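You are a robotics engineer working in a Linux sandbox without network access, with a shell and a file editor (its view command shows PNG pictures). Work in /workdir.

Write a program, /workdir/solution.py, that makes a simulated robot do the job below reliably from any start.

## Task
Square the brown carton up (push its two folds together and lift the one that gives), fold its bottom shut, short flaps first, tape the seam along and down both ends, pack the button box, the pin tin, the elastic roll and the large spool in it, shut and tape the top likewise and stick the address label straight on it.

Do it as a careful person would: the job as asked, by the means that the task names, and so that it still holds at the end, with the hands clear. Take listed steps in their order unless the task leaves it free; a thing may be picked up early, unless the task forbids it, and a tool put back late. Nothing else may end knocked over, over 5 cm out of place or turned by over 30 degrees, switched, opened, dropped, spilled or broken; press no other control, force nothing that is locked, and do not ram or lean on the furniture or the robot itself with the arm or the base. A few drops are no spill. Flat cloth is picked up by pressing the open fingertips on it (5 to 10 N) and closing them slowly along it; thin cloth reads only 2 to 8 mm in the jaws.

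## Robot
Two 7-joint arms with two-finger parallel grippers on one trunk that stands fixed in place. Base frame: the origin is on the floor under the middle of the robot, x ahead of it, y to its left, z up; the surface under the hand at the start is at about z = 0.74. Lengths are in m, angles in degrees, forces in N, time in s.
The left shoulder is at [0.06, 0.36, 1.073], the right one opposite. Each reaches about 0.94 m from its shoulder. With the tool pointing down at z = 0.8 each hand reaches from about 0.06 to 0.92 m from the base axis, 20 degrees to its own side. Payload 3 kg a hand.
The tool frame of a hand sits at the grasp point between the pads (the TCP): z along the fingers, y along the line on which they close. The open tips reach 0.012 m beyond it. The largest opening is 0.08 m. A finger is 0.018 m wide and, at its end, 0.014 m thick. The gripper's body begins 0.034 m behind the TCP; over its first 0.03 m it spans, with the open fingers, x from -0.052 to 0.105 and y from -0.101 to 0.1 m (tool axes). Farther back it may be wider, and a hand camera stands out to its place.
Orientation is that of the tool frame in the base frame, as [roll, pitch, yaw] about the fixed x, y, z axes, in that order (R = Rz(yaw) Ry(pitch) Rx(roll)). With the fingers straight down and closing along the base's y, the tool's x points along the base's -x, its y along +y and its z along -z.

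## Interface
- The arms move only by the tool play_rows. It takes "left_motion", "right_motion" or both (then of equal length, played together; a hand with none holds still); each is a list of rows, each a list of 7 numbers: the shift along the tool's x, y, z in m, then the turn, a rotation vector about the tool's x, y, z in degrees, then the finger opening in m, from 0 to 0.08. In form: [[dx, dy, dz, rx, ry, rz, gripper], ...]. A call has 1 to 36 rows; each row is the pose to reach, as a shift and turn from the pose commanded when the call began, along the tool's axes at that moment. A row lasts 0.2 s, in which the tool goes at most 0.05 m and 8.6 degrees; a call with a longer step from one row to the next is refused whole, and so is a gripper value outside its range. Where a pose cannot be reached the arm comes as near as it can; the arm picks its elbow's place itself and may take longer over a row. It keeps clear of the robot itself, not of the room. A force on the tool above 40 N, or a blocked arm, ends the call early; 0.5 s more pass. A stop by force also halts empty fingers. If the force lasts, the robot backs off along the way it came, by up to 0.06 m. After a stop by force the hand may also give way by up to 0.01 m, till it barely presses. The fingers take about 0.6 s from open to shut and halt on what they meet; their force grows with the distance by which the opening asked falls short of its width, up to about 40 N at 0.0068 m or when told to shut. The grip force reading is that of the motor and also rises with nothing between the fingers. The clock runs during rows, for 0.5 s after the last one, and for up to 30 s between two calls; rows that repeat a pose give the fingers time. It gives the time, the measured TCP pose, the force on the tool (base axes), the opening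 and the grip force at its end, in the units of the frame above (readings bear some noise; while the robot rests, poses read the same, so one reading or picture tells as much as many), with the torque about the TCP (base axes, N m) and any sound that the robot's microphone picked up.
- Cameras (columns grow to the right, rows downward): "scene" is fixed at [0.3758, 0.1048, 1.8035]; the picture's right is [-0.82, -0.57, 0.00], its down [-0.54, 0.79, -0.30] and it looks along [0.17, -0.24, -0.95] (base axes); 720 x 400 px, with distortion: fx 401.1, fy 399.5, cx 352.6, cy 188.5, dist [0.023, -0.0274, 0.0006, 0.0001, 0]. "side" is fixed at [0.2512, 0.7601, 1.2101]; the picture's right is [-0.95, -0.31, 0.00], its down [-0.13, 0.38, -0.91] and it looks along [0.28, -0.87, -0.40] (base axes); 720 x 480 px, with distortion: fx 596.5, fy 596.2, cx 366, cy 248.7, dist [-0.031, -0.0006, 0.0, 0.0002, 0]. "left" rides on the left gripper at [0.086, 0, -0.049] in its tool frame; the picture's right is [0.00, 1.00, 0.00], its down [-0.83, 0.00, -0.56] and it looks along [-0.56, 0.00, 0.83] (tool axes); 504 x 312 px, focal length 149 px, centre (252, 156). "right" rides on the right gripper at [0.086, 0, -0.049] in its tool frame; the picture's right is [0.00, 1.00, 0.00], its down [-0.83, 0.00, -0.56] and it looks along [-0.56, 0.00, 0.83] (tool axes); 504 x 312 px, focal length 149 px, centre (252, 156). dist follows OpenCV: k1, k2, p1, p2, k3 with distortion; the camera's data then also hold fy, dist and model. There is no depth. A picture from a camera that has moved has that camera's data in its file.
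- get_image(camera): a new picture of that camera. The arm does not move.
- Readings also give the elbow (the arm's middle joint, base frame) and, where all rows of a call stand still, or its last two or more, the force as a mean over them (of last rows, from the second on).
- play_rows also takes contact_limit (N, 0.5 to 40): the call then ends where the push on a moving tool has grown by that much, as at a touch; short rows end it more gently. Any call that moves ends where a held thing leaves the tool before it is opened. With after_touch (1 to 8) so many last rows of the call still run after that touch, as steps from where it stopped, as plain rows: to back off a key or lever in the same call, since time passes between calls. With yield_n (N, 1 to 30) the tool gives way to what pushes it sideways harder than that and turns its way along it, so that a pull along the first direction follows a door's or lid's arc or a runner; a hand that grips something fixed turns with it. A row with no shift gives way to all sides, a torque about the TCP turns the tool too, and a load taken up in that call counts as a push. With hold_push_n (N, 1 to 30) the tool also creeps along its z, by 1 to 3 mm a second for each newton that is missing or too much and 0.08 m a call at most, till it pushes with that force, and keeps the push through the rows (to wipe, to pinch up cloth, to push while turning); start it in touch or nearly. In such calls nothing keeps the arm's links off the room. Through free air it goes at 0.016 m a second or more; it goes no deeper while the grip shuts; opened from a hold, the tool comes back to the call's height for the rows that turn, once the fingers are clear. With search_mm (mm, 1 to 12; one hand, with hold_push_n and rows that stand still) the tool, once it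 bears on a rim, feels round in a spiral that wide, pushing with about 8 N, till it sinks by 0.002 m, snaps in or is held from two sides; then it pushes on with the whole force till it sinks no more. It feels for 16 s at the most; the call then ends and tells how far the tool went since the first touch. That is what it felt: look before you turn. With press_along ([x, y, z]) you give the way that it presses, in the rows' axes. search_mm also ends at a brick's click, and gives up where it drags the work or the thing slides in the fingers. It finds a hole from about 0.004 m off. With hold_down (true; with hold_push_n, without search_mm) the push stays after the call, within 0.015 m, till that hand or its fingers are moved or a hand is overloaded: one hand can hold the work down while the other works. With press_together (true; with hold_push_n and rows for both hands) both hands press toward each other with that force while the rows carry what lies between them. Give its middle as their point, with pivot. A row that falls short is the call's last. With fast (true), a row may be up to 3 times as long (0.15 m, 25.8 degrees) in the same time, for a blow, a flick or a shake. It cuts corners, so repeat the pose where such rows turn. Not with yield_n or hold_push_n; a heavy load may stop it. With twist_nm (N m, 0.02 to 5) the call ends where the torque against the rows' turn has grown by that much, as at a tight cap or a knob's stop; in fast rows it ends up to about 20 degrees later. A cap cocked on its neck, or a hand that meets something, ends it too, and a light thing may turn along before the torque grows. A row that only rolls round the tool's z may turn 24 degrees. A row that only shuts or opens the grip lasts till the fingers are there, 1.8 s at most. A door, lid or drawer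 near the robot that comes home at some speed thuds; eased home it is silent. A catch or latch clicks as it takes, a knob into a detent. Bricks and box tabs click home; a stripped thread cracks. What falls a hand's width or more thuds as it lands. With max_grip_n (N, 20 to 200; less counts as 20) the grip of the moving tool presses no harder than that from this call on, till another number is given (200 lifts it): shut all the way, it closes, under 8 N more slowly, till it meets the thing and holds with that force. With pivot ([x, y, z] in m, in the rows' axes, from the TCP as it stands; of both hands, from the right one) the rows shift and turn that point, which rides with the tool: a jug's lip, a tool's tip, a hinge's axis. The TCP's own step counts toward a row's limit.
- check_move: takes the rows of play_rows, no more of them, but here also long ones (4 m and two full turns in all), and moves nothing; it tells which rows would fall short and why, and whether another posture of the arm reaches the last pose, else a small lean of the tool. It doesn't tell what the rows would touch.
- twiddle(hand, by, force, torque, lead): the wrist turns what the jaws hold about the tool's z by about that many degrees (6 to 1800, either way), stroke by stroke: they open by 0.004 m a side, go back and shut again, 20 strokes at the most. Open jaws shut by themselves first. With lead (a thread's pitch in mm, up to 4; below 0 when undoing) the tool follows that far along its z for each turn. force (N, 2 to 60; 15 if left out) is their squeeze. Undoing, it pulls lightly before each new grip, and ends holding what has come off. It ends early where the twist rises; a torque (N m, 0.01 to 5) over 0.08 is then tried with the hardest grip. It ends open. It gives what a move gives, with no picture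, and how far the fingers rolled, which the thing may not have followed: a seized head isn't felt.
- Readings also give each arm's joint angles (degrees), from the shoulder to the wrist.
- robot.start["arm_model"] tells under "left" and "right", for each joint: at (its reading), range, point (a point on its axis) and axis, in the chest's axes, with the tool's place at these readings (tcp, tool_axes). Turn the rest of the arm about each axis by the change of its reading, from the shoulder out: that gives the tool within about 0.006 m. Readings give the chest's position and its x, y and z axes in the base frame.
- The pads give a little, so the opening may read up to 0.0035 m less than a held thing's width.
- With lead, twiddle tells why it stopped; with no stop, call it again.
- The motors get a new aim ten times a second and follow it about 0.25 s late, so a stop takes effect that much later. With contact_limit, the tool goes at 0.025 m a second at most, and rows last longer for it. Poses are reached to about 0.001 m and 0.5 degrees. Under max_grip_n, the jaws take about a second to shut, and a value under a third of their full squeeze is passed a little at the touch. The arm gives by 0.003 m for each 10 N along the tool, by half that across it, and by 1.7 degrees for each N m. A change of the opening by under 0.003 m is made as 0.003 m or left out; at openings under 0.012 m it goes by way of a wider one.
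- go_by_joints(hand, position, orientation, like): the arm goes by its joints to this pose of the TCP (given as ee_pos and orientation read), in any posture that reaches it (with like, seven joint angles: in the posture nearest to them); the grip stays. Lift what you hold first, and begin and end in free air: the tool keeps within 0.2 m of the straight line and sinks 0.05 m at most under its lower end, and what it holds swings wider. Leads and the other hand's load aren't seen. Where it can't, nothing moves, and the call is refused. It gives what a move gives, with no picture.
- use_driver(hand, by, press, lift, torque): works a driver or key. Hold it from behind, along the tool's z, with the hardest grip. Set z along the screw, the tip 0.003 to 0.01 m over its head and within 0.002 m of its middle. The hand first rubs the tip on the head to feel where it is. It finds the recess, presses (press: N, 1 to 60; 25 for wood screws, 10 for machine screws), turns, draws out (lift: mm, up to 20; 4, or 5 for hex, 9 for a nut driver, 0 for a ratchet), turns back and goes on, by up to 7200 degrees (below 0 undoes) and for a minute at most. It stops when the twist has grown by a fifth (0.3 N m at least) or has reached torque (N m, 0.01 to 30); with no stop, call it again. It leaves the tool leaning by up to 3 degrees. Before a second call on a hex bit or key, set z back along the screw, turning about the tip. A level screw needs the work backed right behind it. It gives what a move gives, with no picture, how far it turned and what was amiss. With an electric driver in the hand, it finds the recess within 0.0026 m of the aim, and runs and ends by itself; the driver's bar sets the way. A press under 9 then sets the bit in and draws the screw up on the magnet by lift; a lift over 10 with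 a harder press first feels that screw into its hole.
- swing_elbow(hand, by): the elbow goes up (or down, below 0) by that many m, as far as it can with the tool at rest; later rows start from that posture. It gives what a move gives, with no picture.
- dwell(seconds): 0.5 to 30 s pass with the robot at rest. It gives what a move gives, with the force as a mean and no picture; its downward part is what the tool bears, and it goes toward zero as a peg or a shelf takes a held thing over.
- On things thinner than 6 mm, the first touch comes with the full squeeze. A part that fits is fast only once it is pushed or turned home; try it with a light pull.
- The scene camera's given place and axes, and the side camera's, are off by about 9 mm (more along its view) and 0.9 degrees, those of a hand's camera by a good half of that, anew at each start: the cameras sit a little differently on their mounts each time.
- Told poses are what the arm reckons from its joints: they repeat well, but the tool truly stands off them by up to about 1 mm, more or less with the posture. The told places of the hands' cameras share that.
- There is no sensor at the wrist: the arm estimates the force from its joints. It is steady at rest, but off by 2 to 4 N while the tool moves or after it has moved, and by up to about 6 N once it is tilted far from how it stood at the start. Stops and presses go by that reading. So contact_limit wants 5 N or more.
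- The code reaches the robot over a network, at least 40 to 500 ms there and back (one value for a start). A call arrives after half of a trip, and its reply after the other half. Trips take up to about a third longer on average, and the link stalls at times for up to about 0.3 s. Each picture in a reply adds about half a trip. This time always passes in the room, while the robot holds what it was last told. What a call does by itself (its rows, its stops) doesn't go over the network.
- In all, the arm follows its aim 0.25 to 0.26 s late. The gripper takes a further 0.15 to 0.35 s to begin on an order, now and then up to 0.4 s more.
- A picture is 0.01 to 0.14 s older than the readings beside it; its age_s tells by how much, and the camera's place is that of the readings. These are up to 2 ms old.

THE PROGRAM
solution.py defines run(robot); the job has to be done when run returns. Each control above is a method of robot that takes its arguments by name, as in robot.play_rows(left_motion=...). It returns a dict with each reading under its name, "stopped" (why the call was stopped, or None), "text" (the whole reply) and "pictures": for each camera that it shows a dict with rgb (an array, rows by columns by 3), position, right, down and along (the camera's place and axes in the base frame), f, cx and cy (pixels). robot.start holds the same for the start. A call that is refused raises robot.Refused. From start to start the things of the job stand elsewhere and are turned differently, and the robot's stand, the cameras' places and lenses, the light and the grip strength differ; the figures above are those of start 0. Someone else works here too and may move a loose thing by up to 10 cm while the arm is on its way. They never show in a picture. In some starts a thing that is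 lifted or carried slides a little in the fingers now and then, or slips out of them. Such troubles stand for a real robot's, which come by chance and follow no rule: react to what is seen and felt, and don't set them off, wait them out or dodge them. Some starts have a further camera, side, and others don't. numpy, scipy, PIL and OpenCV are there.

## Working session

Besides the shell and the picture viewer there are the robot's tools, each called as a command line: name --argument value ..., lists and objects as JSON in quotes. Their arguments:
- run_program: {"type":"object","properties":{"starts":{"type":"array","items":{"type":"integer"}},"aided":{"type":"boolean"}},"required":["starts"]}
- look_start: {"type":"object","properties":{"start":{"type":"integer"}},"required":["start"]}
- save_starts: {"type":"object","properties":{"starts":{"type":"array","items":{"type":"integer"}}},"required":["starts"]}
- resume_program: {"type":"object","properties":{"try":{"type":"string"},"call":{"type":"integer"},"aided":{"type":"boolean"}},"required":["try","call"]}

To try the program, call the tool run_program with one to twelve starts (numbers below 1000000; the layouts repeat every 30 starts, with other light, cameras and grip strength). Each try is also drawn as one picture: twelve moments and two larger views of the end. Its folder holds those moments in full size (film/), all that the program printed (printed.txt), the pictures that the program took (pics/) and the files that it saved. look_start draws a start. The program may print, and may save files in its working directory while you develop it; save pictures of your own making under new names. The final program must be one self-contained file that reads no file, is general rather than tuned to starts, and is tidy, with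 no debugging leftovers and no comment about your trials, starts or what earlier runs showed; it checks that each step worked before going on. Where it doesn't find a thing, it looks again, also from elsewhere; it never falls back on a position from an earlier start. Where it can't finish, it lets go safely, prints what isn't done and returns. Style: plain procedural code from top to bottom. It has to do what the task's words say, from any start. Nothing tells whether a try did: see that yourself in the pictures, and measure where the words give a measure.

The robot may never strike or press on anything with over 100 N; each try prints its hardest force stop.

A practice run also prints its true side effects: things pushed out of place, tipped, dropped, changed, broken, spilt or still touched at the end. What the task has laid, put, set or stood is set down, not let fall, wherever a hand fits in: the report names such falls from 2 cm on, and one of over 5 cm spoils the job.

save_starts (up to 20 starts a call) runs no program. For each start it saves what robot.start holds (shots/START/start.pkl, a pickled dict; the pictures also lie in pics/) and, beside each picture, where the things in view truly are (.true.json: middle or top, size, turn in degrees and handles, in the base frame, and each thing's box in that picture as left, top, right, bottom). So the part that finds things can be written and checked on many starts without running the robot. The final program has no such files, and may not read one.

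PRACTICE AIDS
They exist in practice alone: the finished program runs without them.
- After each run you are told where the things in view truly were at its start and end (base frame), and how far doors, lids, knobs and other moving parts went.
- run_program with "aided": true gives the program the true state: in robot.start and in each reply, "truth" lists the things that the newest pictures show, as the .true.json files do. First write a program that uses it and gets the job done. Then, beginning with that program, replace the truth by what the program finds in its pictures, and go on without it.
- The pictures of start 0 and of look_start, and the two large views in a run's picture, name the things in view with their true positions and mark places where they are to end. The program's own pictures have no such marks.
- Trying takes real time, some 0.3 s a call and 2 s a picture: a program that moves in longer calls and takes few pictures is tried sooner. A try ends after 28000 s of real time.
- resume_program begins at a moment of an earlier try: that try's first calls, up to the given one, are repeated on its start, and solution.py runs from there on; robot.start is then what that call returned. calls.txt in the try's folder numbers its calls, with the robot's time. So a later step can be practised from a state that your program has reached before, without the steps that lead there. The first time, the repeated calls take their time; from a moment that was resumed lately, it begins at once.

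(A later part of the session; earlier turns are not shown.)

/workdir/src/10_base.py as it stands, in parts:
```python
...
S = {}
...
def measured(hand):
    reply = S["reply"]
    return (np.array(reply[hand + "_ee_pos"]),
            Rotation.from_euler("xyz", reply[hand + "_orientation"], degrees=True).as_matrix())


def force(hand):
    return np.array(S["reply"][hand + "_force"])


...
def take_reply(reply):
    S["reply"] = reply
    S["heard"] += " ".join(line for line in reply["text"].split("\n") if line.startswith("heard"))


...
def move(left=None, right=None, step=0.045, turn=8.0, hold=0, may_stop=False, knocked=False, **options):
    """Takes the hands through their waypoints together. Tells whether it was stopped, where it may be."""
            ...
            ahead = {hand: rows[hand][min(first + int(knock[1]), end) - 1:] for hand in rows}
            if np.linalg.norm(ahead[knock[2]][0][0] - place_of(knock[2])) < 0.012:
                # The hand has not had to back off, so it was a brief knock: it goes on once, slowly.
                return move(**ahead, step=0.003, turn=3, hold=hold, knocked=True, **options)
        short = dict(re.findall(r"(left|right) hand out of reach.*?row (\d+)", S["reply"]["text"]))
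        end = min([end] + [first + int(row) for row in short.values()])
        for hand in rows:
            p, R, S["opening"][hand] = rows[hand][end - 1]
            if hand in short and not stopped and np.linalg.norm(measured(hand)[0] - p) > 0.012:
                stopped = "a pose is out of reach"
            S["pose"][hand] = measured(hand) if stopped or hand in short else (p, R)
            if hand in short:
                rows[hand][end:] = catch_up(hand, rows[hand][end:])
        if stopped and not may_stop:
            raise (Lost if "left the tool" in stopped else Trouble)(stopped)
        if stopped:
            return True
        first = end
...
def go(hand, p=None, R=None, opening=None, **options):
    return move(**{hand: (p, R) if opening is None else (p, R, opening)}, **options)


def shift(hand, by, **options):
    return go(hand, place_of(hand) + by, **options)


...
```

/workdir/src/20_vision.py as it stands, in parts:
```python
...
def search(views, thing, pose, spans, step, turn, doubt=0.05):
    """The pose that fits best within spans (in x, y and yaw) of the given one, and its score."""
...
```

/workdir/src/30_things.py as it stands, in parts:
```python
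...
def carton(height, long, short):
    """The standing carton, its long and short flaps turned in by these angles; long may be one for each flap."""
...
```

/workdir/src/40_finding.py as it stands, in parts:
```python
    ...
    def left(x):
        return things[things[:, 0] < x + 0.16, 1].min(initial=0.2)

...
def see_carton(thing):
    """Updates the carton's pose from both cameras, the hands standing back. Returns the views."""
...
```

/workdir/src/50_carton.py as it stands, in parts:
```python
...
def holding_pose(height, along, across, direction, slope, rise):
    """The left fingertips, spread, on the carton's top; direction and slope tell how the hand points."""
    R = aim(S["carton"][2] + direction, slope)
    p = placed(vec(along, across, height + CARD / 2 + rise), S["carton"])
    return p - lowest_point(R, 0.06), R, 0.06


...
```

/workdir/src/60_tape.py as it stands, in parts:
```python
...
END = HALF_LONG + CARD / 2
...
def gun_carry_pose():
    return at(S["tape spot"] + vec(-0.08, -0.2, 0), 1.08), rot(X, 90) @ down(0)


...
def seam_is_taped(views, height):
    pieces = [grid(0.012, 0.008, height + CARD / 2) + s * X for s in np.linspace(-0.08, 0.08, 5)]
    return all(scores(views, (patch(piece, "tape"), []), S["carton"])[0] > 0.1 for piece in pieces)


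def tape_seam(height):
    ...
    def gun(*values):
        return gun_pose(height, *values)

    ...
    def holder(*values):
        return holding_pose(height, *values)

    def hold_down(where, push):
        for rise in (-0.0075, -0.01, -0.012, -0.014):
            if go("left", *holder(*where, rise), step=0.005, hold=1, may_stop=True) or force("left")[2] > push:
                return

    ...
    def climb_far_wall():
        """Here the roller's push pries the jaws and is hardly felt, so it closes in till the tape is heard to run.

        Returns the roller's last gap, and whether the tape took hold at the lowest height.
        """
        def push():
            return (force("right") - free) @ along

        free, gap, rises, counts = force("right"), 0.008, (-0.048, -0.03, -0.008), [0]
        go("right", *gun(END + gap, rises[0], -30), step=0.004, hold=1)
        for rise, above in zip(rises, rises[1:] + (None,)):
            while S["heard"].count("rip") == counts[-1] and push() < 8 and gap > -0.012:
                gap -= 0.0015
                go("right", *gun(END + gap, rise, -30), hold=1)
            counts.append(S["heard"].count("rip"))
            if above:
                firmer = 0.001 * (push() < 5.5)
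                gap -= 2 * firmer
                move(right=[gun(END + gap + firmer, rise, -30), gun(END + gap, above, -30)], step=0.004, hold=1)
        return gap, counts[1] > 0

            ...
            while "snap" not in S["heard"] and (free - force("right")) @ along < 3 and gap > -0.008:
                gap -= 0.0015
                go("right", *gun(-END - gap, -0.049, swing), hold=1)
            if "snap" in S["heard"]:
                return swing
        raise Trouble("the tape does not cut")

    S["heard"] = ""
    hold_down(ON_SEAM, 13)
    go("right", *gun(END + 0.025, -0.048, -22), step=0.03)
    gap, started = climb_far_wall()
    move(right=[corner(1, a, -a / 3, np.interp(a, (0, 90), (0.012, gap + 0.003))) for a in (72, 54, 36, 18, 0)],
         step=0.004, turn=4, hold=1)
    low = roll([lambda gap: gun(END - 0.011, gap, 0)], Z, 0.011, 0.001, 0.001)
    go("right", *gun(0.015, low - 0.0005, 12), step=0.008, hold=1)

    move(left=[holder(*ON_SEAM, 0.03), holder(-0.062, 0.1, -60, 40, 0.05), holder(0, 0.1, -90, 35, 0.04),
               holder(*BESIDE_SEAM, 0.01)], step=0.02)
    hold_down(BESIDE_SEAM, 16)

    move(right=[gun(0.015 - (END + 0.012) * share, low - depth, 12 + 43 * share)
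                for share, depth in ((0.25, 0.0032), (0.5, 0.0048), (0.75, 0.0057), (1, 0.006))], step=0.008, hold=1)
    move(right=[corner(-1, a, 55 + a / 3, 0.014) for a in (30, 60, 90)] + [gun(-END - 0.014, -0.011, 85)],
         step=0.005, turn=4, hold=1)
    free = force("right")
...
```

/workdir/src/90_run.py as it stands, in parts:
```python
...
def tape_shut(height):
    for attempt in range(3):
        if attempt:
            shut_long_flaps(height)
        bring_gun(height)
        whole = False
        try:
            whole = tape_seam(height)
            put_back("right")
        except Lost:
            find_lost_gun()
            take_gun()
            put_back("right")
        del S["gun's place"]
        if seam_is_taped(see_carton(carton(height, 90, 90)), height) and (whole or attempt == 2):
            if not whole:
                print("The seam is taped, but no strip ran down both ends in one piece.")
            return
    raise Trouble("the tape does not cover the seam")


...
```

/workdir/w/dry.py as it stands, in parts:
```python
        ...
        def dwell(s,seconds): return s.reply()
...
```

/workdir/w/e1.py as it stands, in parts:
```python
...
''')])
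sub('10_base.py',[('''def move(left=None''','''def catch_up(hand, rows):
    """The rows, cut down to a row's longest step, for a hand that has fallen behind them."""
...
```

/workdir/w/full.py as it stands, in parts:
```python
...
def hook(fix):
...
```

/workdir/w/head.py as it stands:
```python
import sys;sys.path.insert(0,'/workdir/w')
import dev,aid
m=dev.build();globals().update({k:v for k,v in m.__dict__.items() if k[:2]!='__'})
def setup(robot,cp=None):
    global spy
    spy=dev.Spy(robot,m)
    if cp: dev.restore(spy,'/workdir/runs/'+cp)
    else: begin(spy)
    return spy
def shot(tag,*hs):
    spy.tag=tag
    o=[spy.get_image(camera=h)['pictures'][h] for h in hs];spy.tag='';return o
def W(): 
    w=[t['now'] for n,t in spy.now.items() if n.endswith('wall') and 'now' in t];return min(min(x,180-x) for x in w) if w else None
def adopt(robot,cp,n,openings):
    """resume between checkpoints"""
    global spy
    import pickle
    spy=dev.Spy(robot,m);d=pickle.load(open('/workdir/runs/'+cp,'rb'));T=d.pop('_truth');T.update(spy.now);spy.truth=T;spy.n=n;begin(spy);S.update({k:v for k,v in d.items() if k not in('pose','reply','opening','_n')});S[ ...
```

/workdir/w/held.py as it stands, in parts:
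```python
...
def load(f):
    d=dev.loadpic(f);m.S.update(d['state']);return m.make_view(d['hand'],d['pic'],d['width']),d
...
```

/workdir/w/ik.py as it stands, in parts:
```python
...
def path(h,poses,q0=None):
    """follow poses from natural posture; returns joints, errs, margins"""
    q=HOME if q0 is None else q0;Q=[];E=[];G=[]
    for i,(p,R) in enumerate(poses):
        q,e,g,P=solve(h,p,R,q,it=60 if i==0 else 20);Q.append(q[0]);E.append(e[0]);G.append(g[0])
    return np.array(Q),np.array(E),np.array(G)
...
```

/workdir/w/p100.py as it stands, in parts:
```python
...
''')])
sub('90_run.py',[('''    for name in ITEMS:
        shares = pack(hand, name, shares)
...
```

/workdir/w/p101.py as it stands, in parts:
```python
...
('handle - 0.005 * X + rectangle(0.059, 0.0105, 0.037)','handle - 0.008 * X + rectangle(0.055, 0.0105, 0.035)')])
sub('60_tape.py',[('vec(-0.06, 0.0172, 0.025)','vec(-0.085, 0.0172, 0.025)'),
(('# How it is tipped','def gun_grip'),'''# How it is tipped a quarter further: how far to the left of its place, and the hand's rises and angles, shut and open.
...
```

resume_program --try "108_start145" --call 125 --aided true

```text
start 145: the program ran to its end; ended at 336 s after 17 calls; force stops 0; side effects: np gun is still touched; picture: runs/110_start145/film.png
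truly, at the start (base frame, m): brown carton middle [0.628, -0.257, 0.742], turned -66.0 degrees; button box middle [0.596, 0.052, 0.76], turned -87.0 degrees; brown carton inside top [0.588, -0.275, 0.813], turned -66.0 degrees; pin tin middle [0.596, -0.052, 0.758], turned -95.0 degrees; elastic roll middle [0.684, 0.052, 0.76], turned -90.0 degrees; large spool middle [0.684, -0.052, 0.776], turned -90.0 degrees; address label middle [0.832, -0.007, 0.815], turned -86.0 degrees; brown carton left bottom flap middle [0.541, -0.263, 0.748], turned to 0.0 degrees (shut 90.0, open 0.0); notions board middle [0.64, 0.0, 0.744], turned -90.0 degrees; brown carton front bottom flap middle [0.55, -0.292, 0.742], turned to 0.0 degrees (shut 90.0, open 0.0); brown carton left wall middle [0.616, -0.229, 0.748], turned to 2.0 degrees (shut 90.0, open 0.0); brown carton back bottom flap middle [0.607, -0.42, 0.751], turned to 0.0 degrees (shut 90.0, open 0.0); brown carton left top flap middle [0.691, -0.195, 0.748], turned to 0.0 degrees (shut 90.0, open 0.0); brown carton back wall middle [0.686, -0.384, 0.751], turned to 178.0 degrees (shut 90.0, open 0.0); brown carton front top flap middle [0.707, -0.221, 0.742], turned to 0.0 degrees (shut 90.0, open 0.0); grey cardigan middle [0.845, 0.209, 0.768], its own corners (two of the hem, then the upper outer ends) [[0.853, 0.283, 0.743], [0.915, 0.13, 0.743], [0.844, 0.154, 0.745], [0.788, 0.211, 0.742]], the middle of its top edge [0.903, 0.236, 0.742], 16% lying open
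truly, at the end (base frame, m): brown carton middle [0.631, -0.181, 0.861], turned 173.0 degrees; button box middle [0.596, 0.052, 0.76], turned -87.0 degrees; brown carton inside top [0.623, -0.252, 0.906], turned 173.0 degrees; pin tin middle [0.596, -0.052, 0.758], turned -95.0 degrees; elastic roll middle [0.684, 0.052, 0.76], turned -90.0 degrees; large spool middle [0.683, -0.05, 0.776], turned -90.0 degrees; address label middle [0.832, -0.007, 0.815], turned -86.0 degrees; red tape gun middle [0.655, -0.256, 1.074], turned -6.0 degrees; brown carton front bottom flap middle [0.627, -0.216, 0.912], turned to 90.4 degrees (shut 90.0, open 0.0); brown carton right bottom flap middle [0.555, -0.245, 0.908], turned to 90.6 degrees (shut 90.0, open 0.0); brown carton back bottom flap middle [0.615, -0.288, 0.912], turned to 90.4 degrees (shut 90.0, open 0.0); brown carton right wall middle [0.519, -0.24, 0.861], turned to 88.4 degrees (shut 90.0, open 0.0); brown carton left bottom flap middle [0.686, -0.259, 0.908], turned to 90.5 degrees (shut 90.0, open 0.0); brown carton front top flap middle [0.631, -0.181, 0.775], turned to -0.0 degrees (shut 90.0, open 0.0); brown carton left wall middle [0.722, -0.264, 0.861], turned to 88.4 degrees (shut 90.0, open 0.0); brown carton back wall middle [0.61, -0.323, 0.861], turned to 91.6 degrees (shut 90.0, open 0.0)
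truly, parts that move: brown carton left bottom flap turns from 90 (shut) to 0 (open) degrees: 0 at the start, 0 to 149.4 on the way, 90.5 at the end; brown carton front bottom flap turns from 90 (shut) to 0 (open) degrees: 0 at the start, 0 to 90.4 on the way, 90.4 at the end; brown carton left wall turns from 90 (shut) to 0 (open) degrees: 2 at the start, 2 to 134.1 on the way, 88.4 at the end; brown carton back bottom flap turns from 90 (shut) to 0 (open) degrees: 0 at the start, -0.4 to 90.4 on the way, 90.4 at the end; brown carton left top flap turns from 90 (shut) to 0 (open) degrees: 0 at the start, 0 to 0 on the way, 0 at the end; brown carton back wall turns from 90 (shut) to 0 (open) degrees: 178 at the start, 45.9 to 178 on the way, 91.6 at the end; brown carton front top flap turns from 90 (shut) to 0 (open) degrees: 0 at the start, -1.6 to 1.5 on the way, -0 at the end; brown carton back top flap turns from 90 (shut) to 0 (open) degrees: 0 at the start, -0.3 to 3 on the way, 2.5 at the end
{'left': (array([ 0.557 , -0.2416,  0.9278]), [41.7, 48.9, 20.2, 71.7, 131.7, -14.1, 36.4]), 'right': (array([ 0.8304, -0.2721,  1.1369]), [-29.7, 51.3, 36.3, 65.6, 64.1, 78.9, 83.0])} ['right']
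a pose is out of reach
```

```bash
cd /workdir; sed -E 's/ (Bb|Bf|Bl|Br|Wb|Wl|Wr|Wf|Tb|Tf)=[-0-9]+//g' runs/110_start145/log.txt | cut -c1-330; ls runs/110_start145
```

```text
#126 t=306 move2:12 L[ 0.556 -0.244 0.928] F[ 0 0 28] w60.0 j[ 42 49 20 71 132 -15 37] e1.22  C[0.631,-0.183,0.861] 173/90
#127 t=307 move2:12 R[ 0.844 -0.275 1.018] F[ 2 3 -5] w22.0/39 j[-26 64 33 59 62 80 87] e1.15  C[0.631,-0.183,0.861] 173/90 ~gun[0.847,-0.28,0.978]/173/90
   GUN {'centre': [0.847, -0.28, 0.978], 'yaw': 173.0, 'tilt': 90} [ 0.8445 -0.2754  1.0175]
#130 t=311 move2:12 R[ 0.849 -0.277 1.003] F[ 6 1 -4] w22.0/39 j[-25 66 32 57 62 80 93] e1.14 !! heard: rip C[0.631,-0.182,0.861] 173/90 ~gun[0.847,-0.281,0.964]/173/90
   GUN {'centre': [0.847, -0.28, 0.964], 'yaw': 173.0, 'tilt': 90} [ 0.8486 -0.2768  1.003 ]
#133 t=314 move2:12 R[ 0.847 -0.277 1.02 ] F[ 7 4 -5] w22.0/39 j[-26 64 32 59 63 80 94] e1.15 !! heard: rip C[0.631,-0.182,0.861] 173/90 ~gun[0.845,-0.281,0.981]/173/90
#134 t=317 move2:12 R[ 0.845 -0.276 1.042] F[ 8 2 -5] w22.0/38 j[-26 61 33 60 63 79 94] e1.17 !! heard: rip C[0.63,-0.182,0.862] 173/90 ~gun[0.844,-0.281,1.003]/173/90
#135 t=324 move2:12 R[ 0.753 -0.265 1.104] F[ 2 3 -3] w22.0/39 j[-39 39 40 92 70 77 59] e1.28 !! heard: rip C[0.631,-0.182,0.861] 173/90 ~gun[0.77,-0.271,1.068]/139/90
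   GUN {'centre': [0.77, -0.271, 1.068], 'yaw': 149.0, 'tilt': 90} [ 0.7531 -0.2649  1.1037]
#138 t=328 move2:12 R[ 0.745 -0.264 1.103] F[ 3 3 -2] w22.0/39 j[-40 37 40 94 71 77 58] e1.29  C[0.631,-0.182,0.861] 173/90 ~gun[0.762,-0.27,1.067]/172/90
#139 t=329 move2:12 R[ 0.745 -0.263 1.102] F[2 3 2] w22.0/38 j[-40 37 40 94 71 77 58] e1.29  C[0.631,-0.182,0.861] 173/90
#140 t=333 move2:12 R[ 0.631 -0.25 1.106] F[3 3 4] w22.0/39 j[-51 17 44 120 80 83 36] e1.36 !! heard: rip, rip, rip C[0.631,-0.182,0.861] 173/90 ~gun[0.654,-0.257,1.074]/-6/90
#141 t=336 move2:12 L[ 0.588 -0.144 0.967] F[-2 0 2] w60.0 j[ 0 66 69 69 140 -33 -25] e1.18 !! left hand out of reach, approached as far as the arm can: row 10 (row 10: joint 6 at its end (1 is at the shoulder); short by 0.012 m and 6.0 degrees) C[0.631,-0.181,0.861] 173/90
calls.txt
film
film.png
log.txt
p128_s_move2.pkl
p128_s_move2.png
p129_s_move2.pkl
p129_s_move2.png
p131_s_move2.pkl
p131_s_move2.png
p132_s_move2.pkl
p132_s_move2.png
p136_s_move2.pkl
p136_s_move2.png
p137_s_move2.pkl
p137_s_move2.png
pics
printed.txt
solution.py
```

```bash
cd /workdir; ls runs/110_start145/film runs/110_start145/pics; python - <<'E'
import cv2,numpy as np,glob
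a=cv2.imread('/workdir/runs/108_start145/film/10_338s.png')
b=cv2.imread('/workdir/runs/110_start145/p137_s_move2.png');print(b.shape)
b=cv2.resize(b,(640,356));b=np.vstack([np.zeros((22,640,3),np.uint8),b,np.zeros((22,640,3),np.uint8)])
c=cv2.imread('/workdir/runs/108_start145/film/11_386s.png')
cv2.imwrite('/workdir/w/a.png',np.hstack([cv2.resize(im[20:320,130:430],None,fx=2.7,fy=2.7,interpolation=cv2.INTER_CUBIC) for im in(a,b)]))
E
```

```text
runs/110_start145/film:
00_0s.png
01_23s.png
02_48s.png
03_68s.png
04_87s.png
05_114s.png
06_138s.png
07_177s.png
08_213s.png
09_254s.png
10_309s.png
11_336s.png

runs/110_start145/pics:
159_right.json
159_right.png
163_side.json
163_side.png
164_scene.json
164_scene.png
166_side.json
166_side.png
167_scene.json
167_scene.png
171_side.json
171_side.png
172_scene.json
172_scene.png
(400, 720, 3)
```

View /workdir/w/a.png

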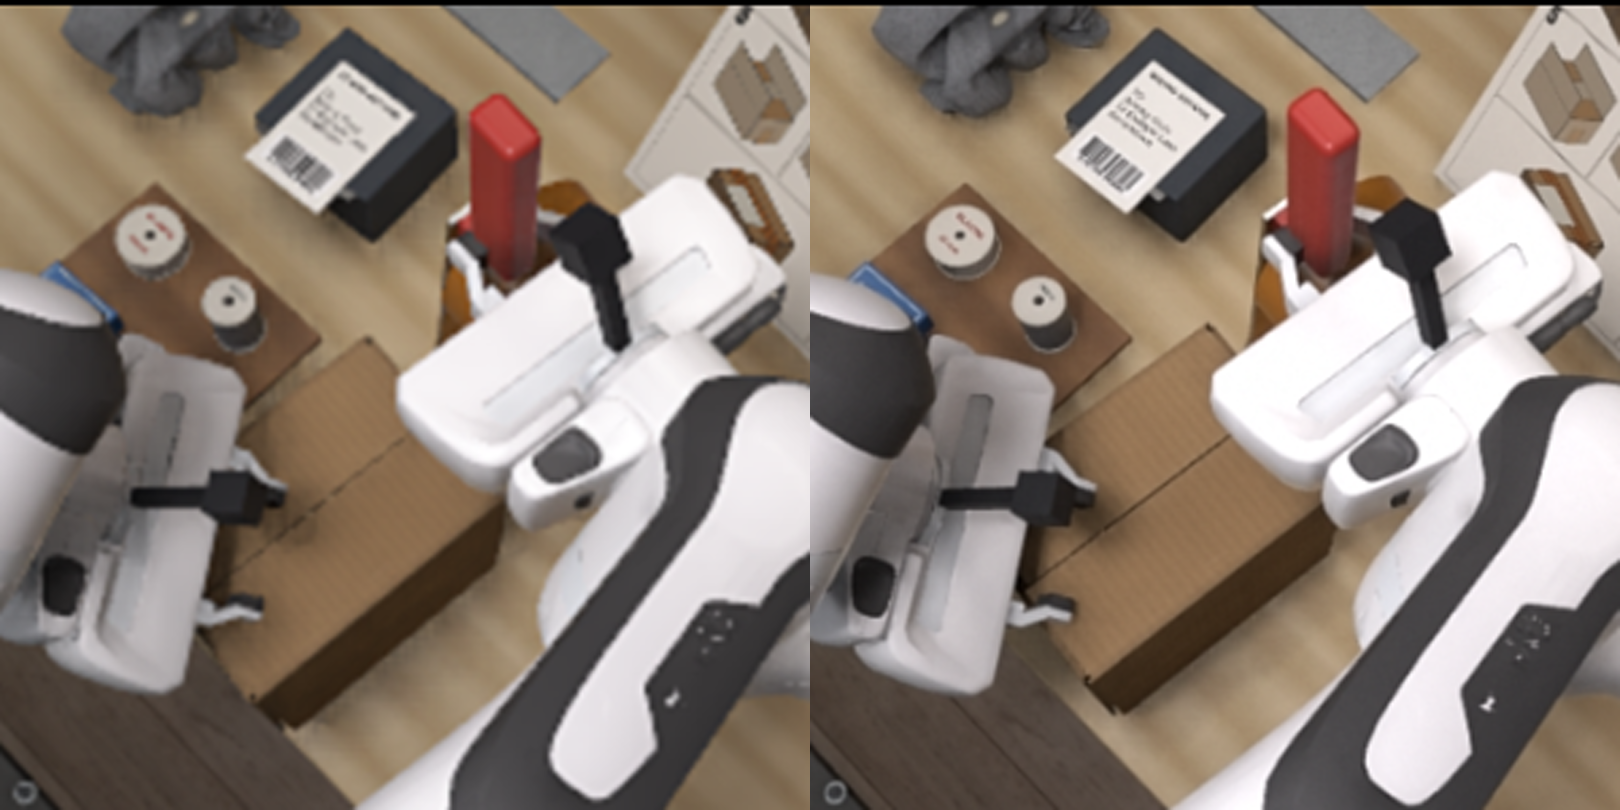

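```bash
cd /workdir; cat > w/fw.py <<'E'
import re,sys,glob
for r in sys.argv[1:]:
  for f in sorted(glob.glob(f'/workdir/runs/{r}_start*/log.txt')):
    L=open(f).read().split('\n');o=[]
    for i,l in enumerate(L):
        if ' climb_far_wall' in l and ' climb_far_wall' not in L[i-1]:
            hd=[x for x in L[max(0,i-6):i] if 'hold_down' in x];Fl=re.search(r'F\[([^\]]*)\]',hd[-1])[1].split()[2]
            F0=int(re.search(r'F\[([^\]]*)\]',L[i-1])[1].split()[0])
            j=i;fs=[]
            while ' climb_far_wall' in L[j]:
                fs.append(str(int(re.search(r'F\[([^\]]*)\]',L[j])[1].split()[0])-F0)+('r' if 'rip' in L[j] else ''));j+=1
            c=lambda x:float(re.search(r' C\[([-0-9.]+)',x)[1])
            try: sh=round(1000*(c(L[j-1])-c(L[i-1])))
            except: sh='?'
            short=[re.search(r'short by ([0-9.]+) m and ([0-9.]+)',x) for x in L[j:j+25] if 'left hand out of reach' in x]
            o.append(f"hold{Fl}x{len(hd)} {' '.join(fs)} sh{sh} {[s.groups() for s in short if s] or ''}")
    print(f.split('/')[-2][-6:],' || '.join(o))
E
python w/fw.py 104 105 106 109
```

```text
art102 hold14x1 2 4 5r 2 5r 4 5r sh0  || hold16x3 3 5 6r 4 5r 3 5r sh0 
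art103 hold14x1 4 6r 6r 4r sh-1 
art106 hold15x1 3 4 5r 5r 6r sh-1 
tart48 hold19x1 3 4 6r 5 6r 5 5r sh0 
tart59 hold14x1 2 5r 5r 4r sh-2  || hold16x2 4r 5r 6r sh0 
tart79 
tart88 hold15x1 3r 5r 3r sh-2  || hold13x1 6r 6r 5r sh-1  || hold14x2 3r 4r 4r sh0 
tart90 hold17x2 6r 4r 5r sh-2  || hold16x3 4r 6r 7r sh-1 
tart92 
tart95 hold14x1 4r 3r 4r sh-3  || hold16x3 4r 5r 5r sh0 
tart97 hold15x2 3r 5r 5r sh-1  || hold15x3 4r 6r 5r sh0 
tart99 
art103 hold17x2 1 4r 4r 5r sh-2 
art106 hold14x1 1 3 5r 5r 5r sh-1  || hold16x2 4r 5r 4r sh0 
art108 hold15x1 3 5r 5r 6r sh-1  || hold14x2 1 2 5r 6r 5r sh-2 
art110 hold17x2 2 3 8r 8r 7r sh-1  || hold14x2 3r 7r 6r sh0 
art111 hold16x2 3r 5r 6r sh-2  || hold14x3 1r 6r 6r sh0 
art113 hold15x1 2 2r 4 6r 4r sh0  || hold15x2 3 4 6r 3 4r 5 6r sh-1 
art116 hold13x1 4 6r 5 7r 4r sh0 
tart48 hold15x1 0 2 3r 3 4r 3 4r sh0  || hold15x2 2r 3 4r 1 3r sh0 
tart79 hold16x2 0 1 4r 5 6r 3 3r sh-1  || hold16x1 4 5r 4 3r 4r sh-1 
tart88 
tart92 hold17x2 3 4r 4r 5r sh-2  || hold16x3 6r 5r 5r sh0 
tart99 hold16x1 3r 3r 4r sh-2  || hold16x2 3r 6r 5r sh0 
art103 hold14x1 7r 5r 4r sh-1  || hold16x2 2r 4r 6r sh-1 
art116 hold19x1 4r 5r 6r sh-2  || hold16x2 3r 5r 7r sh-1 
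art120 hold16x2 0 2 3r 3r 2r sh-1  || hold14x2 3 5 5r 5r 4r sh0 
art121 hold15x1 0 3 5r 5r 6r sh-3  || hold14x2 7r 5r 7r sh0 
art122 hold19x2 4 6r 5r 5r sh-1  || hold14x2 3r 6r 5r sh0 
art124 hold15x1 2r 2r 5r sh-2  || hold15x2 4r 5r 8r sh-1 
art125 hold16x2 2 2r 5r 5r sh-2  || hold16x3 4r 5r 7r sh0 
art127 hold16x2 4r 4r 3r sh-3  || hold16x3 5r 4r 4r sh0 
art130 hold15x1 5r 3r 5r sh-1 
art132 hold16x1 2r 5r 2r sh-3  || hold16x2 3r 4r 3r sh-3 
art134 hold15x1 3 5r 6r 4r sh0  || hold16x2 1 3 4r 4r 6r sh-1 
tart88 hold16x1 1r 5r 3r sh0  || hold13x2 5r 4r 5r sh0 
art145 hold14x1 5r 4r 4r sh-3 
```

```bash
cd /workdir; python - <<'E'
import sys;sys.path.insert(0,'w');from sub import sub
sub('10_base.py',[("""            if hand in short and not stopped and np.linalg.norm(measured(hand)[0] - p) > 0.012:
""","""            leeway = 0.012 if may_stop or end >= total - hold else 0.03
            if hand in short and not stopped and np.linalg.norm(measured(hand)[0] - p) > leeway:
""")])
sub('60_tape.py',[("""                gap -= 0.0015
                go("right", *gun(END + gap, rise, -30), hold=1)
            counts.append(S["heard"].count("rip"))
""","""                if gap < 0.006 and not counts[-1] and force("left")[2] < 24:     # the carton may be giving way
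                    shift("left", -0.003 * Z, hold=1, may_stop=True)
                gap -= 0.0015
                go("right", *gun(END + gap, rise, -30), hold=1)
            counts.append(S["heard"].count("rip"))
"""),
("""    hold_down(ON_SEAM, 13)
""","""    hold_down(ON_SEAM, 16)
"""),
("""    gap, started = climb_far_wall()
""","""    gap, started = climb_far_wall()
    if "rip" not in S["heard"]:
        move(right=[gun(END + 0.04, -0.008, -30), gun(END + 0.04, 0.06, -12), gun(0.1, 0.13, 30), gun_carry_pose()],
             step=0.02)
        move(left=[holder(*ON_SEAM, 0.1)], step=0.02)
        return False
""")])
sub('90_run.py',[("""        if seam_is_taped(see_carton(carton(height, 90, 90)), height) and (whole or attempt == 2):
""","""        if seam_is_taped(see_carton(carton(height, 90 if whole else 60, 90)), height) and (whole or attempt == 2):
""")])
E
grep -n "ON_SEAM,\? *BESIDE\|^ON_SEAM\|^BESIDE" src/*.py; grep -h -A1 "tape_seam:146[3]" runs/10[69]_start*/log.txt | grep -o "j\[[^]]*\]" | awk '{print $(NF-1)}' | sort -n | tr '\n' ' '; grep -h "is now the measured" runs/10[4569]_start*/log.txt | sed -E 's/.*!!//' | cut -c1-250 | sort | uniq -c | sort -rn | head -5
```

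```text
src/50_carton.py:153:ON_SEAM, BESIDE_SEAM = (-0.062, 0, -47, 40), (0.0, 0.055, -90, 35)
42 42       1  stopped in row 6 (right hand): the force on the tool passed its limit at 42 N (the readings are from after the stop); the commanded pose is now the measured one C[0.404,-0.195,0.742] -90/0 Wb=178 Wl=2
      1  stopped in row 6 (left hand): the held thing left the tool; the commanded pose is now the measured one C[0.504,-0.219,0.792] -1/90 Tb=-89 Tf=-89 Wb=92 ~roll[0.501,0.163,0.76]/-4/0
      1  stopped in row 5 (left hand): the held thing left the tool; the commanded pose is now the measured one C[0.577,-0.187,0.792] 11/87 Bb=90 Bf=90 Bl=90 Br=90 Tf=-125 Tl=-4 Wb=92 Wl=88 ~box[0.642,-0.203,0.761]/-169/3 ~roll[0.576,-0.236,0.76]/-166/6 ~spo
      1  stopped in row 5 (left hand): the held thing left the tool; the commanded pose is now the measured one C[0.55,-0.122,0.792] -1/90 Tb=-89 Tf=-87 Wb=92 ~tin[0.505,0.262,0.758]/173/0
      1  stopped in row 4 (right hand): the held thing left the tool; the commanded pose is now the measured one C[0.625,-0.148,0.793] -9/90 Bb=90 Bf=90 Bl=90 Tb=6 Tl=154 Tr=87 Wb=92 Wl=88
```

```bash
cd /workdir; cat > solution.py <<'E'
import sys;sys.path.insert(0,'/workdir/w')
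from head import *
import head,full,pickle
def run(robot):
    spy=head.adopt(robot,'109_start145/cp_4.pkl',125,(0.06,0.0));full.hook(False)
    st=pickle.load(open('/workdir/runs/109_start145/p125_r_gun_seat.pkl','rb'))['state']
    S['picked']=st['picked'];S["gun's place"]=st["gun's place"];S['tape gun']=st['tape gun']
    S['carton']=vec(0.6189,-0.25,-6.9164);left=m.holding_pose(m.BOTTOM_UP,*m.ON_SEAM,-0.01)[:2]
    S['carton']=vec(0.615,-0.2533,-6.7375)
    r=robot.dwell(seconds=0.5);m.take_reply(r);S['pose']={'left':left,'right':measured('right')}
    print(left[0],measured('left')[0],force('left'))
    k=[0];bg,gp,hp=m.bring_gun,m.gun_pose,m.holding_pose
    def bring(h):
        k[0]+=1
        if k[0]>1: bg(h)
    m.bring_gun=bring
    m.gun_pose=lambda h,s,rise,swing: gp(h,s+0.028*(k[0]==1),rise,swing)
    def hp2(h,a,c,d,sl,rise):
        weak=k[0]==2 and sys._getframe(1).f_code.co_name=='holder' and a==m.ON_SEAM[0] and rise<0
        return hp(h,a,c,d,sl,-0.004 if weak else rise)
    m.holding_pose=hp2
    try: m.tape_shut(m.BOTTOM_UP)
    except m.Trouble as e: print(e)
E
```

```text
(no output)
```

resume_program --try "108_start145" --call 125 --aided true

```text
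start 145: the program ran to its end; ended at 422 s after 63 calls; force stops 0; side effects: np carton front bottom is still touched; np gun is still touched; picture: runs/111_start145/film.png
truly, at the start (base frame, m): brown carton middle [0.628, -0.257, 0.742], turned -66.0 degrees; button box middle [0.596, 0.052, 0.76], turned -87.0 degrees; brown carton inside top [0.588, -0.275, 0.813], turned -66.0 degrees; pin tin middle [0.596, -0.052, 0.758], turned -95.0 degrees; elastic roll middle [0.684, 0.052, 0.76], turned -90.0 degrees; large spool middle [0.684, -0.052, 0.776], turned -90.0 degrees; address label middle [0.832, -0.007, 0.815], turned -86.0 degrees; brown carton left bottom flap middle [0.541, -0.263, 0.748], turned to 0.0 degrees (shut 90.0, open 0.0); notions board middle [0.64, 0.0, 0.744], turned -90.0 degrees; brown carton front bottom flap middle [0.55, -0.292, 0.742], turned to 0.0 degrees (shut 90.0, open 0.0); brown carton left wall middle [0.616, -0.229, 0.748], turned to 2.0 degrees (shut 90.0, open 0.0); brown carton back bottom flap middle [0.607, -0.42, 0.751], turned to 0.0 degrees (shut 90.0, open 0.0); brown carton left top flap middle [0.691, -0.195, 0.748], turned to 0.0 degrees (shut 90.0, open 0.0); brown carton back wall middle [0.686, -0.384, 0.751], turned to 178.0 degrees (shut 90.0, open 0.0); brown carton front top flap middle [0.707, -0.221, 0.742], turned to 0.0 degrees (shut 90.0, open 0.0); grey cardigan middle [0.845, 0.209, 0.768], its own corners (two of the hem, then the upper outer ends) [[0.853, 0.283, 0.743], [0.915, 0.13, 0.743], [0.844, 0.154, 0.745], [0.788, 0.211, 0.742]], the middle of its top edge [0.903, 0.236, 0.742], 16% lying open
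truly, at the end (base frame, m): brown carton middle [0.631, -0.178, 0.861], turned 173.0 degrees; button box middle [0.596, 0.052, 0.76], turned -87.0 degrees; brown carton inside top [0.623, -0.249, 0.906], turned 173.0 degrees; pin tin middle [0.596, -0.052, 0.758], turned -95.0 degrees; elastic roll middle [0.684, 0.052, 0.76], turned -90.0 degrees; large spool middle [0.683, -0.05, 0.776], turned -90.0 degrees; address label middle [0.832, -0.007, 0.815], turned -86.0 degrees; brown carton front bottom flap middle [0.627, -0.213, 0.912], turned to 90.4 degrees (shut 90.0, open 0.0); red tape gun middle [0.561, -0.244, 1.043], turned -4.0 degrees; brown carton right bottom flap middle [0.555, -0.242, 0.907], turned to 91.9 degrees (shut 90.0, open 0.0); brown carton left bottom flap middle [0.687, -0.256, 0.907], turned to 91.5 degrees (shut 90.0, open 0.0); brown carton back bottom flap middle [0.615, -0.285, 0.912], turned to 90.5 degrees (shut 90.0, open 0.0); brown carton right wall middle [0.52, -0.237, 0.861], turned to 88.4 degrees (shut 90.0, open 0.0); brown carton left wall middle [0.722, -0.261, 0.861], turned to 88.4 degrees (shut 90.0, open 0.0); brown carton back wall middle [0.611, -0.32, 0.861], turned to 91.6 degrees (shut 90.0, open 0.0); brown carton front top flap middle [0.631, -0.18, 0.775], turned to 2.6 degrees (shut 90.0, open 0.0)
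truly, parts that move: brown carton left bottom flap turns from 90 (shut) to 0 (open) degrees: 0 at the start, 0 to 91.5 on the way, 91.5 at the end; brown carton front bottom flap turns from 90 (shut) to 0 (open) degrees: 0 at the start, 0 to 90.4 on the way, 90.4 at the end; brown carton left wall turns from 90 (shut) to 0 (open) degrees: 2 at the start, 2 to 88.4 on the way, 88.4 at the end; brown carton back bottom flap turns from 90 (shut) to 0 (open) degrees: 0 at the start, 0 to 90.5 on the way, 90.5 at the end; brown carton left top flap turns from 90 (shut) to 0 (open) degrees: 0 at the start, 0 to 0 on the way, 0 at the end; brown carton back wall turns from 90 (shut) to 0 (open) degrees: 178 at the start, 91.6 to 178 on the way, 91.6 at the end; brown carton front top flap turns from 90 (shut) to 0 (open) degrees: 0 at the start, -0.8 to 2.6 on the way, 2.6 at the end; brown carton right bottom flap turns from 90 (shut) to 0 (open) degrees: 90.2 at the start, 90.2 to 91.9 on the way, 91.9 at the end
[ 0.5553 -0.2398  0.9184] [ 0.557  -0.2416  0.9278] [-1.  -0.5 19.3]
the tape does not cut
```

```bash
cd /workdir; sed -E 's/ (Bb|Bf|Bl|Br|Wb|Wl|Wr|Wf|Tb|Tf)=[-0-9]+//g; s/ j\[[^]]*\] e[0-9.]+//g; s/ +/ /g; s/0\././g' runs/111_start145/log.txt | cut -c1-170
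```

```text
#126 t=306 hold_down:1410 L[ .553 -.244 .928] F[ 0 0 15] w6.0 C[.631,-.183,.861] 173/90
#127 t=307 hold_down:1410 L[ .553 -.244 .928] F[ 0 0 18] w6.0 C[.631,-.183,.861] 173/90
#128 t=309 tape_seam:1459 R[ .868 -.279 1.018] F[ 2 3 -4] w22.0/39 C[.631,-.183,.861] 173/90 ~gun[.87,-.284,.978]/172/90
#129 t=311 climb_far_wall:1432 R[ .872 -.279 1.002] F[ 1 3 -3] w22.0/38 C[.631,-.183,.861] 173/90 ~gun[.869,-.283,.963]/173/90
#130 t=312 climb_far_wall:1438 R[ .87 -.28 1.003] F[ 2 3 -4] w22.0/39 C[.631,-.183,.861] 173/90 ~gun[.867,-.283,.963]/173/90
#131 t=314 climb_far_wall:1438 R[ .868 -.28 1.002] F[ 2 3 -4] w22.0/39 C[.631,-.183,.861] 173/90 ~gun[.865,-.283,.963]/173/90
#132 t=315 climb_far_wall:1436 L[ .554 -.245 .928] F[-1 0 23] w6.0 C[.631,-.183,.861] 173/90
#133 t=316 climb_far_wall:1438 R[ .867 -.279 1.002] F[ 3 3 -4] w22.0/38 C[.631,-.183,.861] 173/90
#134 t=318 climb_far_wall:1436 L[ .553 -.246 .928] F[ 0 0 28] w6.0 C[.631,-.183,.861] 173/90
#135 t=320 climb_far_wall:1438 R[ .865 -.278 1.002] F[ 2 3 -4] w22.0/39 C[.631,-.183,.861] 173/90 ~gun[.862,-.282,.963]/173/90
#136 t=321 climb_far_wall:1438 R[ .864 -.277 1.002] F[ 2 4 -3] w22.0/39 C[.631,-.183,.861] 173/90
#137 t=323 climb_far_wall:1438 R[ .862 -.277 1.003] F[ 2 2 -4] w22.0/39 C[.631,-.183,.861] 173/90 ~gun[.859,-.281,.963]/173/90
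#138 t=324 climb_far_wall:1438 R[ .862 -.278 1.002] F[ 2 2 -5] w22.0/39 C[.631,-.183,.861] 173/90
#139 t=325 climb_far_wall:1438 R[ .859 -.277 1.003] F[ 3 4 -4] w22.0/39 C[.631,-.183,.861] 173/90 ~gun[.856,-.281,.963]/173/90
#140 t=327 climb_far_wall:1438 R[ .858 -.277 1.003] F[ 3 4 -3] w22.0/38 C[.631,-.183,.861] 173/90
#141 t=328 climb_far_wall:1438 R[ .857 -.277 1.002] F[ 2 4 -4] w22.0/39 C[.631,-.183,.861] 173/90
#142 t=329 climb_far_wall:1438 R[ .856 -.276 1.002] F[ 2 4 -4] w22.0/39 C[.631,-.183,.861] 173/90 ~gun[.852,-.28,.963]/173/90
#143 t=331 climb_far_wall:1438 R[ .854 -.277 1.003] F[ 3 5 -3] w22.0/39 C[.631,-.183,.861] 173/90 ~gun[.85,-.281,.964]/173/90
#144 t=332 climb_far_wall:1438 R[ .853 -.276 1.002] F[ 3 3 -3] w22.0/38 C[.631,-.183,.861] 173/90
#145 t=333 climb_far_wall:1438 R[ .852 -.276 1.002] F[ 5 3 -2] w22.0/38 C[.631,-.183,.861] 173/90
#146 t=336 climb_far_wall:1443 R[ .85 -.277 1.021] F[ 5 2 -4] w22.0/38 !! heard: rip C[.631,-.183,.861] 173/90 ~gun[.847,-.281,.981]/173/90
#147 t=338 climb_far_wall:1443 R[ .848 -.277 1.043] F[ 6 3 -4] w22.0/39 !! heard: rip C[.63,-.183,.862] 173/90 ~gun[.846,-.281,1.003]/173/90
#148 t=345 tape_seam:1466 R[ .778 -.268 1.103] F[ 2 3 -4] w22.0/38 C[.631,-.183,.861] 173/90 ~gun[.794,-.274,1.068]/5/90
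#149 t=346 roll:1417 R[ .769 -.266 1.103] F[ 3 4 -4] w22.0/38 C[.631,-.183,.861] 173/90 ~gun[.786,-.273,1.067]/-37/90
#150 t=348 roll:1420 R[ .769 -.267 1.102] F[ 2 4 -3] w22.0/39 C[.631,-.183,.861] 173/90
#151 t=349 roll:1420 R[ .769 -.267 1.1 ] F[ 2 3 -3] w22.0/39 C[.631,-.183,.861] 173/90
#152 t=350 roll:1420 R[ .769 -.267 1.1 ] F[ 3 4 -3] w22.0/39 C[.631,-.183,.861] 173/90
#153 t=352 roll:1420 R[ .769 -.267 1.099] F[ 2 3 -4] w22.0/39 C[.631,-.183,.861] 173/90
#154 t=353 roll:1420 R[ .769 -.267 1.098] F[ 1 2 -3] w22.0/39 C[.631,-.183,.861] 173/90
#155 t=354 roll:1420 R[ .769 -.267 1.096] F[ 2 2 -3] w22.0/38 C[.631,-.183,.861] 173/90
#156 t=356 roll:1420 R[ .769 -.266 1.096] F[ 2 3 -3] w22.0/38 C[.631,-.183,.861] 173/90
#157 t=357 roll:1420 R[ .77 -.267 1.095] F[ 2 3 -3] w22.0/38 C[.631,-.183,.861] 173/90
#158 t=358 roll:1420 R[ .769 -.266 1.094] F[ 2 2 -4] w22.0/38 C[.631,-.183,.861] 173/90
#159 t=360 roll:1420 R[ .769 -.267 1.093] F[ 2 3 -4] w22.0/38 C[.631,-.183,.861] 173/90
#160 t=364 tape_seam:1469 R[ .655 -.253 1.1 ] F[2 3 8] w26.7/39 !! heard: rip, rip C[.631,-.182,.861] 173/90 ~gun[.687,-.261,1.074]/-6/90
#161 t=370 tape_seam:1471 L[ .624 -.194 .938] F[-2 1 0] w6.0 C[.631,-.182,.861] 173/90
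#162 t=372 hold_down:1410 L[ .625 -.195 .928] F[-3 1 13] w6.0 C[.631,-.182,.861] 173/90
#163 t=373 hold_down:1410 L[ .625 -.194 .928] F[-2 1 16] w6.0 C[.631,-.182,.861] 173/90
#164 t=374 hold_down:1410 L[ .625 -.195 .928] F[-3 1 18] w6.0 C[.631,-.182,.861] 173/90
#165 t=382 tape_seam:1475 R[ .418 -.225 1.04 ] F[1 3 0] w23.8/39 !! heard: rip, rip, rip, rip C[.631,-.182,.861] 173/90 ~gun[.458,-.234,1.037]/-7/90
#166 t=388 tape_seam:1477 R[ .353 -.217 .954] F[1 3 6] w23.2/38 !! heard: rip C[.631,-.181,.861] 173/90 ~gun[.39,-.225,.973]/-7/90
#167 t=390 roll:1417 R[ .363 -.218 .963] F[0 2 4] w23.5/39 !! heard: rip C[.631,-.181,.861] 173/90 ~gun[.401,-.226,.979]/-7/90
#168 t=392 roll:1420 R[ .364 -.218 .962] F[2 4 4] w23.5/39 C[.631,-.181,.861] 173/90
#169 t=393 roll:1420 R[ .366 -.218 .963] F[3 3 5] w23.5/39 C[.631,-.181,.861] 173/90 ~gun[.404,-.227,.979]/-7/90
#170 t=394 roll:1420 R[ .367 -.218 .963] F[2 3 4] w23.5/38 C[.631,-.181,.861] 173/90
#171 t=396 roll:1420 R[ .368 -.218 .963] F[1 3 4] w23.5/39 C[.631,-.181,.861] 173/90 ~gun[.407,-.227,.979]/-7/90
#172 t=397 roll:1420 R[ .371 -.219 .963] F[1 4 4] w23.5/38 C[.631,-.181,.861] 173/90 ~gun[.409,-.227,.979]/-7/90
#173 t=398 roll:1420 R[ .371 -.218 .963] F[1 4 4] w23.5/39 C[.631,-.181,.861] 173/90
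#174 t=400 roll:1420 R[ .373 -.219 .963] F[1 3 4] w23.5/39 C[.631,-.181,.861] 173/90
#175 t=401 roll:1420 R[ .374 -.219 .962] F[0 3 4] w23.5/38 C[.631,-.181,.861] 173/90 ~gun[.413,-.228,.979]/-7/90
#176 t=402 roll:1420 R[ .376 -.219 .962] F[2 4 5] w23.5/39 C[.631,-.181,.861] 173/90
#177 t=404 roll:1420 R[ .378 -.22 .963] F[1 3 4] w23.5/38 C[.631,-.181,.861] 173/90 ~gun[.416,-.228,.979]/-7/90
#178 t=406 roll:1417 R[ .378 -.219 .95 ] F[4 3 6] w24.6/39 !! heard: rip C[.631,-.181,.861] 173/90 ~gun[.416,-.228,.969]/-7/90
#179 t=408 roll:1417 R[ .378 -.219 .937] F[1 3 6] w26.1/38 C[.631,-.181,.861] 173/90 ~gun[.415,-.228,.959]/-7/90
#180 t=410 roll:1417 R[ .378 -.22 .925] F[2 4 8] w27.5/39 C[.631,-.181,.861] 173/90 ~gun[.414,-.228,.95]/-7/90
#181 t=413 cut:1449 R[ .453 -.228 1.023] F[ 1 4 10] w31.3/39 !! heard: rip, rip C[.631,-.181,.861] 173/90 ~gun[.499,-.238,1.024]/-7/90
#182 t=414 cut:1452 R[ .454 -.229 1.023] F[ 1 4 10] w31.3/39 C[.631,-.181,.861] 173/90
#183 t=416 cut:1452 R[ .457 -.229 1.023] F[ 2 4 10] w31.3/39 C[.631,-.181,.861] 173/90 ~gun[.502,-.238,1.024]/-7/90
#184 t=417 cut:1449 R[ .47 -.231 1.032] F[ 2 4 12] w32.2/39 !! heard: rip C[.631,-.181,.861] 173/90 ~gun[.516,-.24,1.03]/-7/90
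#185 t=419 cut:1449 R[ .485 -.232 1.04 ] F[-1 4 21] w32.5/38 C[.631,-.181,.861] 173/90 ~gun[.53,-.241,1.035]/-6/90
#186 t=420 cut:1449 R[ .5 -.234 1.046] F[-2 3 25] w33.6/38 !! heard: rip C[.631,-.18,.861] 173/90 ~gun[.546,-.243,1.039]/-5/91
#187 t=422 cut:1449 R[ .515 -.236 1.052] F[-2 4 30] w34.8/39 C[.631,-.178,.861] 173/90 ~gun[.561,-.244,1.043]/-4/93
```

```bash
cd /workdir; sed -i 's/s+0.028\*(k\[0\]==1)/s+0.04*(k[0]==1)*(s>0.09)/' solution.py
```

```text
(no output)
```

resume_program --try "108_start145" --call 125 --aided true

```text
start 145: the program ran to its end; ended at 566 s after 116 calls; force stops 0; side effects: np gun is still touched; picture: runs/112_start145/film.png
truly, at the start (base frame, m): brown carton middle [0.628, -0.257, 0.742], turned -66.0 degrees; button box middle [0.596, 0.052, 0.76], turned -87.0 degrees; brown carton inside top [0.588, -0.275, 0.813], turned -66.0 degrees; pin tin middle [0.596, -0.052, 0.758], turned -95.0 degrees; elastic roll middle [0.684, 0.052, 0.76], turned -90.0 degrees; large spool middle [0.684, -0.052, 0.776], turned -90.0 degrees; address label middle [0.832, -0.007, 0.815], turned -86.0 degrees; brown carton left bottom flap middle [0.541, -0.263, 0.748], turned to 0.0 degrees (shut 90.0, open 0.0); notions board middle [0.64, 0.0, 0.744], turned -90.0 degrees; brown carton front bottom flap middle [0.55, -0.292, 0.742], turned to 0.0 degrees (shut 90.0, open 0.0); brown carton left wall middle [0.616, -0.229, 0.748], turned to 2.0 degrees (shut 90.0, open 0.0); brown carton back bottom flap middle [0.607, -0.42, 0.751], turned to 0.0 degrees (shut 90.0, open 0.0); brown carton left top flap middle [0.691, -0.195, 0.748], turned to 0.0 degrees (shut 90.0, open 0.0); brown carton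 back wall middle [0.686, -0.384, 0.751], turned to 178.0 degrees (shut 90.0, open 0.0); brown carton front top flap middle [0.707, -0.221, 0.742], turned to 0.0 degrees (shut 90.0, open 0.0); grey cardigan middle [0.845, 0.209, 0.768], its own corners (two of the hem, then the upper outer ends) [[0.853, 0.283, 0.743], [0.915, 0.13, 0.743], [0.844, 0.154, 0.745], [0.788, 0.211, 0.742]], the middle of its top edge [0.903, 0.236, 0.742], 16% lying open
truly, at the end (base frame, m): brown carton middle [0.629, -0.176, 0.861], turned 178.0 degrees; button box middle [0.596, 0.052, 0.76], turned -87.0 degrees; brown carton inside top [0.627, -0.248, 0.906], turned 178.0 degrees; pin tin middle [0.596, -0.052, 0.758], turned -95.0 degrees; elastic roll middle [0.684, 0.052, 0.76], turned -90.0 degrees; large spool middle [0.683, -0.05, 0.776], turned -90.0 degrees; address label middle [0.832, -0.007, 0.815], turned -86.0 degrees; red tape gun middle [0.662, -0.252, 1.074], turned -3.0 degrees; brown carton front bottom flap middle [0.628, -0.212, 0.912], turned to 90.3 degrees (shut 90.0, open 0.0); brown carton right bottom flap middle [0.559, -0.247, 0.908], turned to 90.0 degrees (shut 90.0, open 0.0); brown carton back bottom flap middle [0.622, -0.284, 0.912], turned to 90.3 degrees (shut 90.0, open 0.0); brown carton right wall middle [0.523, -0.245, 0.861], turned to 88.3 degrees (shut 90.0, open 0.0); brown carton left wall middle [0.727, -0.252, 0.861], turned to 88.3 degrees (shut 90.0, open 0.0); brown carton front top flap middle [0.629, -0.177, 0.775], turned to 0.3 degrees (shut 90.0, open 0.0); brown carton back wall middle [0.621, -0.32, 0.861], turned to 91.7 degrees (shut 90.0, open 0.0); brown carton right top flap middle [0.523, -0.244, 0.779], turned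 to -0.0 degrees (shut 90.0, open 0.0)
truly, parts that move: brown carton left bottom flap turns from 90 (shut) to 0 (open) degrees: 0 at the start, 0 to 92.3 on the way, 90 at the end; brown carton front bottom flap turns from 90 (shut) to 0 (open) degrees: 0 at the start, 0 to 90.5 on the way, 90.3 at the end; brown carton left wall turns from 90 (shut) to 0 (open) degrees: 2 at the start, 2 to 88.4 on the way, 88.3 at the end; brown carton back bottom flap turns from 90 (shut) to 0 (open) degrees: 0 at the start, 0 to 90.4 on the way, 90.3 at the end; brown carton left top flap turns from 90 (shut) to 0 (open) degrees: 0 at the start, 0 to 0 on the way, 0 at the end; brown carton back wall turns from 90 (shut) to 0 (open) degrees: 178 at the start, 91.6 to 178 on the way, 91.7 at the end; brown carton front top flap turns from 90 (shut) to 0 (open) degrees: 0 at the start, -0.6 to 0.4 on the way, 0.3 at the end; brown carton right bottom flap turns from 90 (shut) to 0 (open) degrees: 90.2 at the start, 90 to 91.6 on the way, 90 at the end
[ 0.5553 -0.2398  0.9184] [ 0.557  -0.2416  0.9278] [-1.  -0.5 19.3]
a pose is out of reach
```

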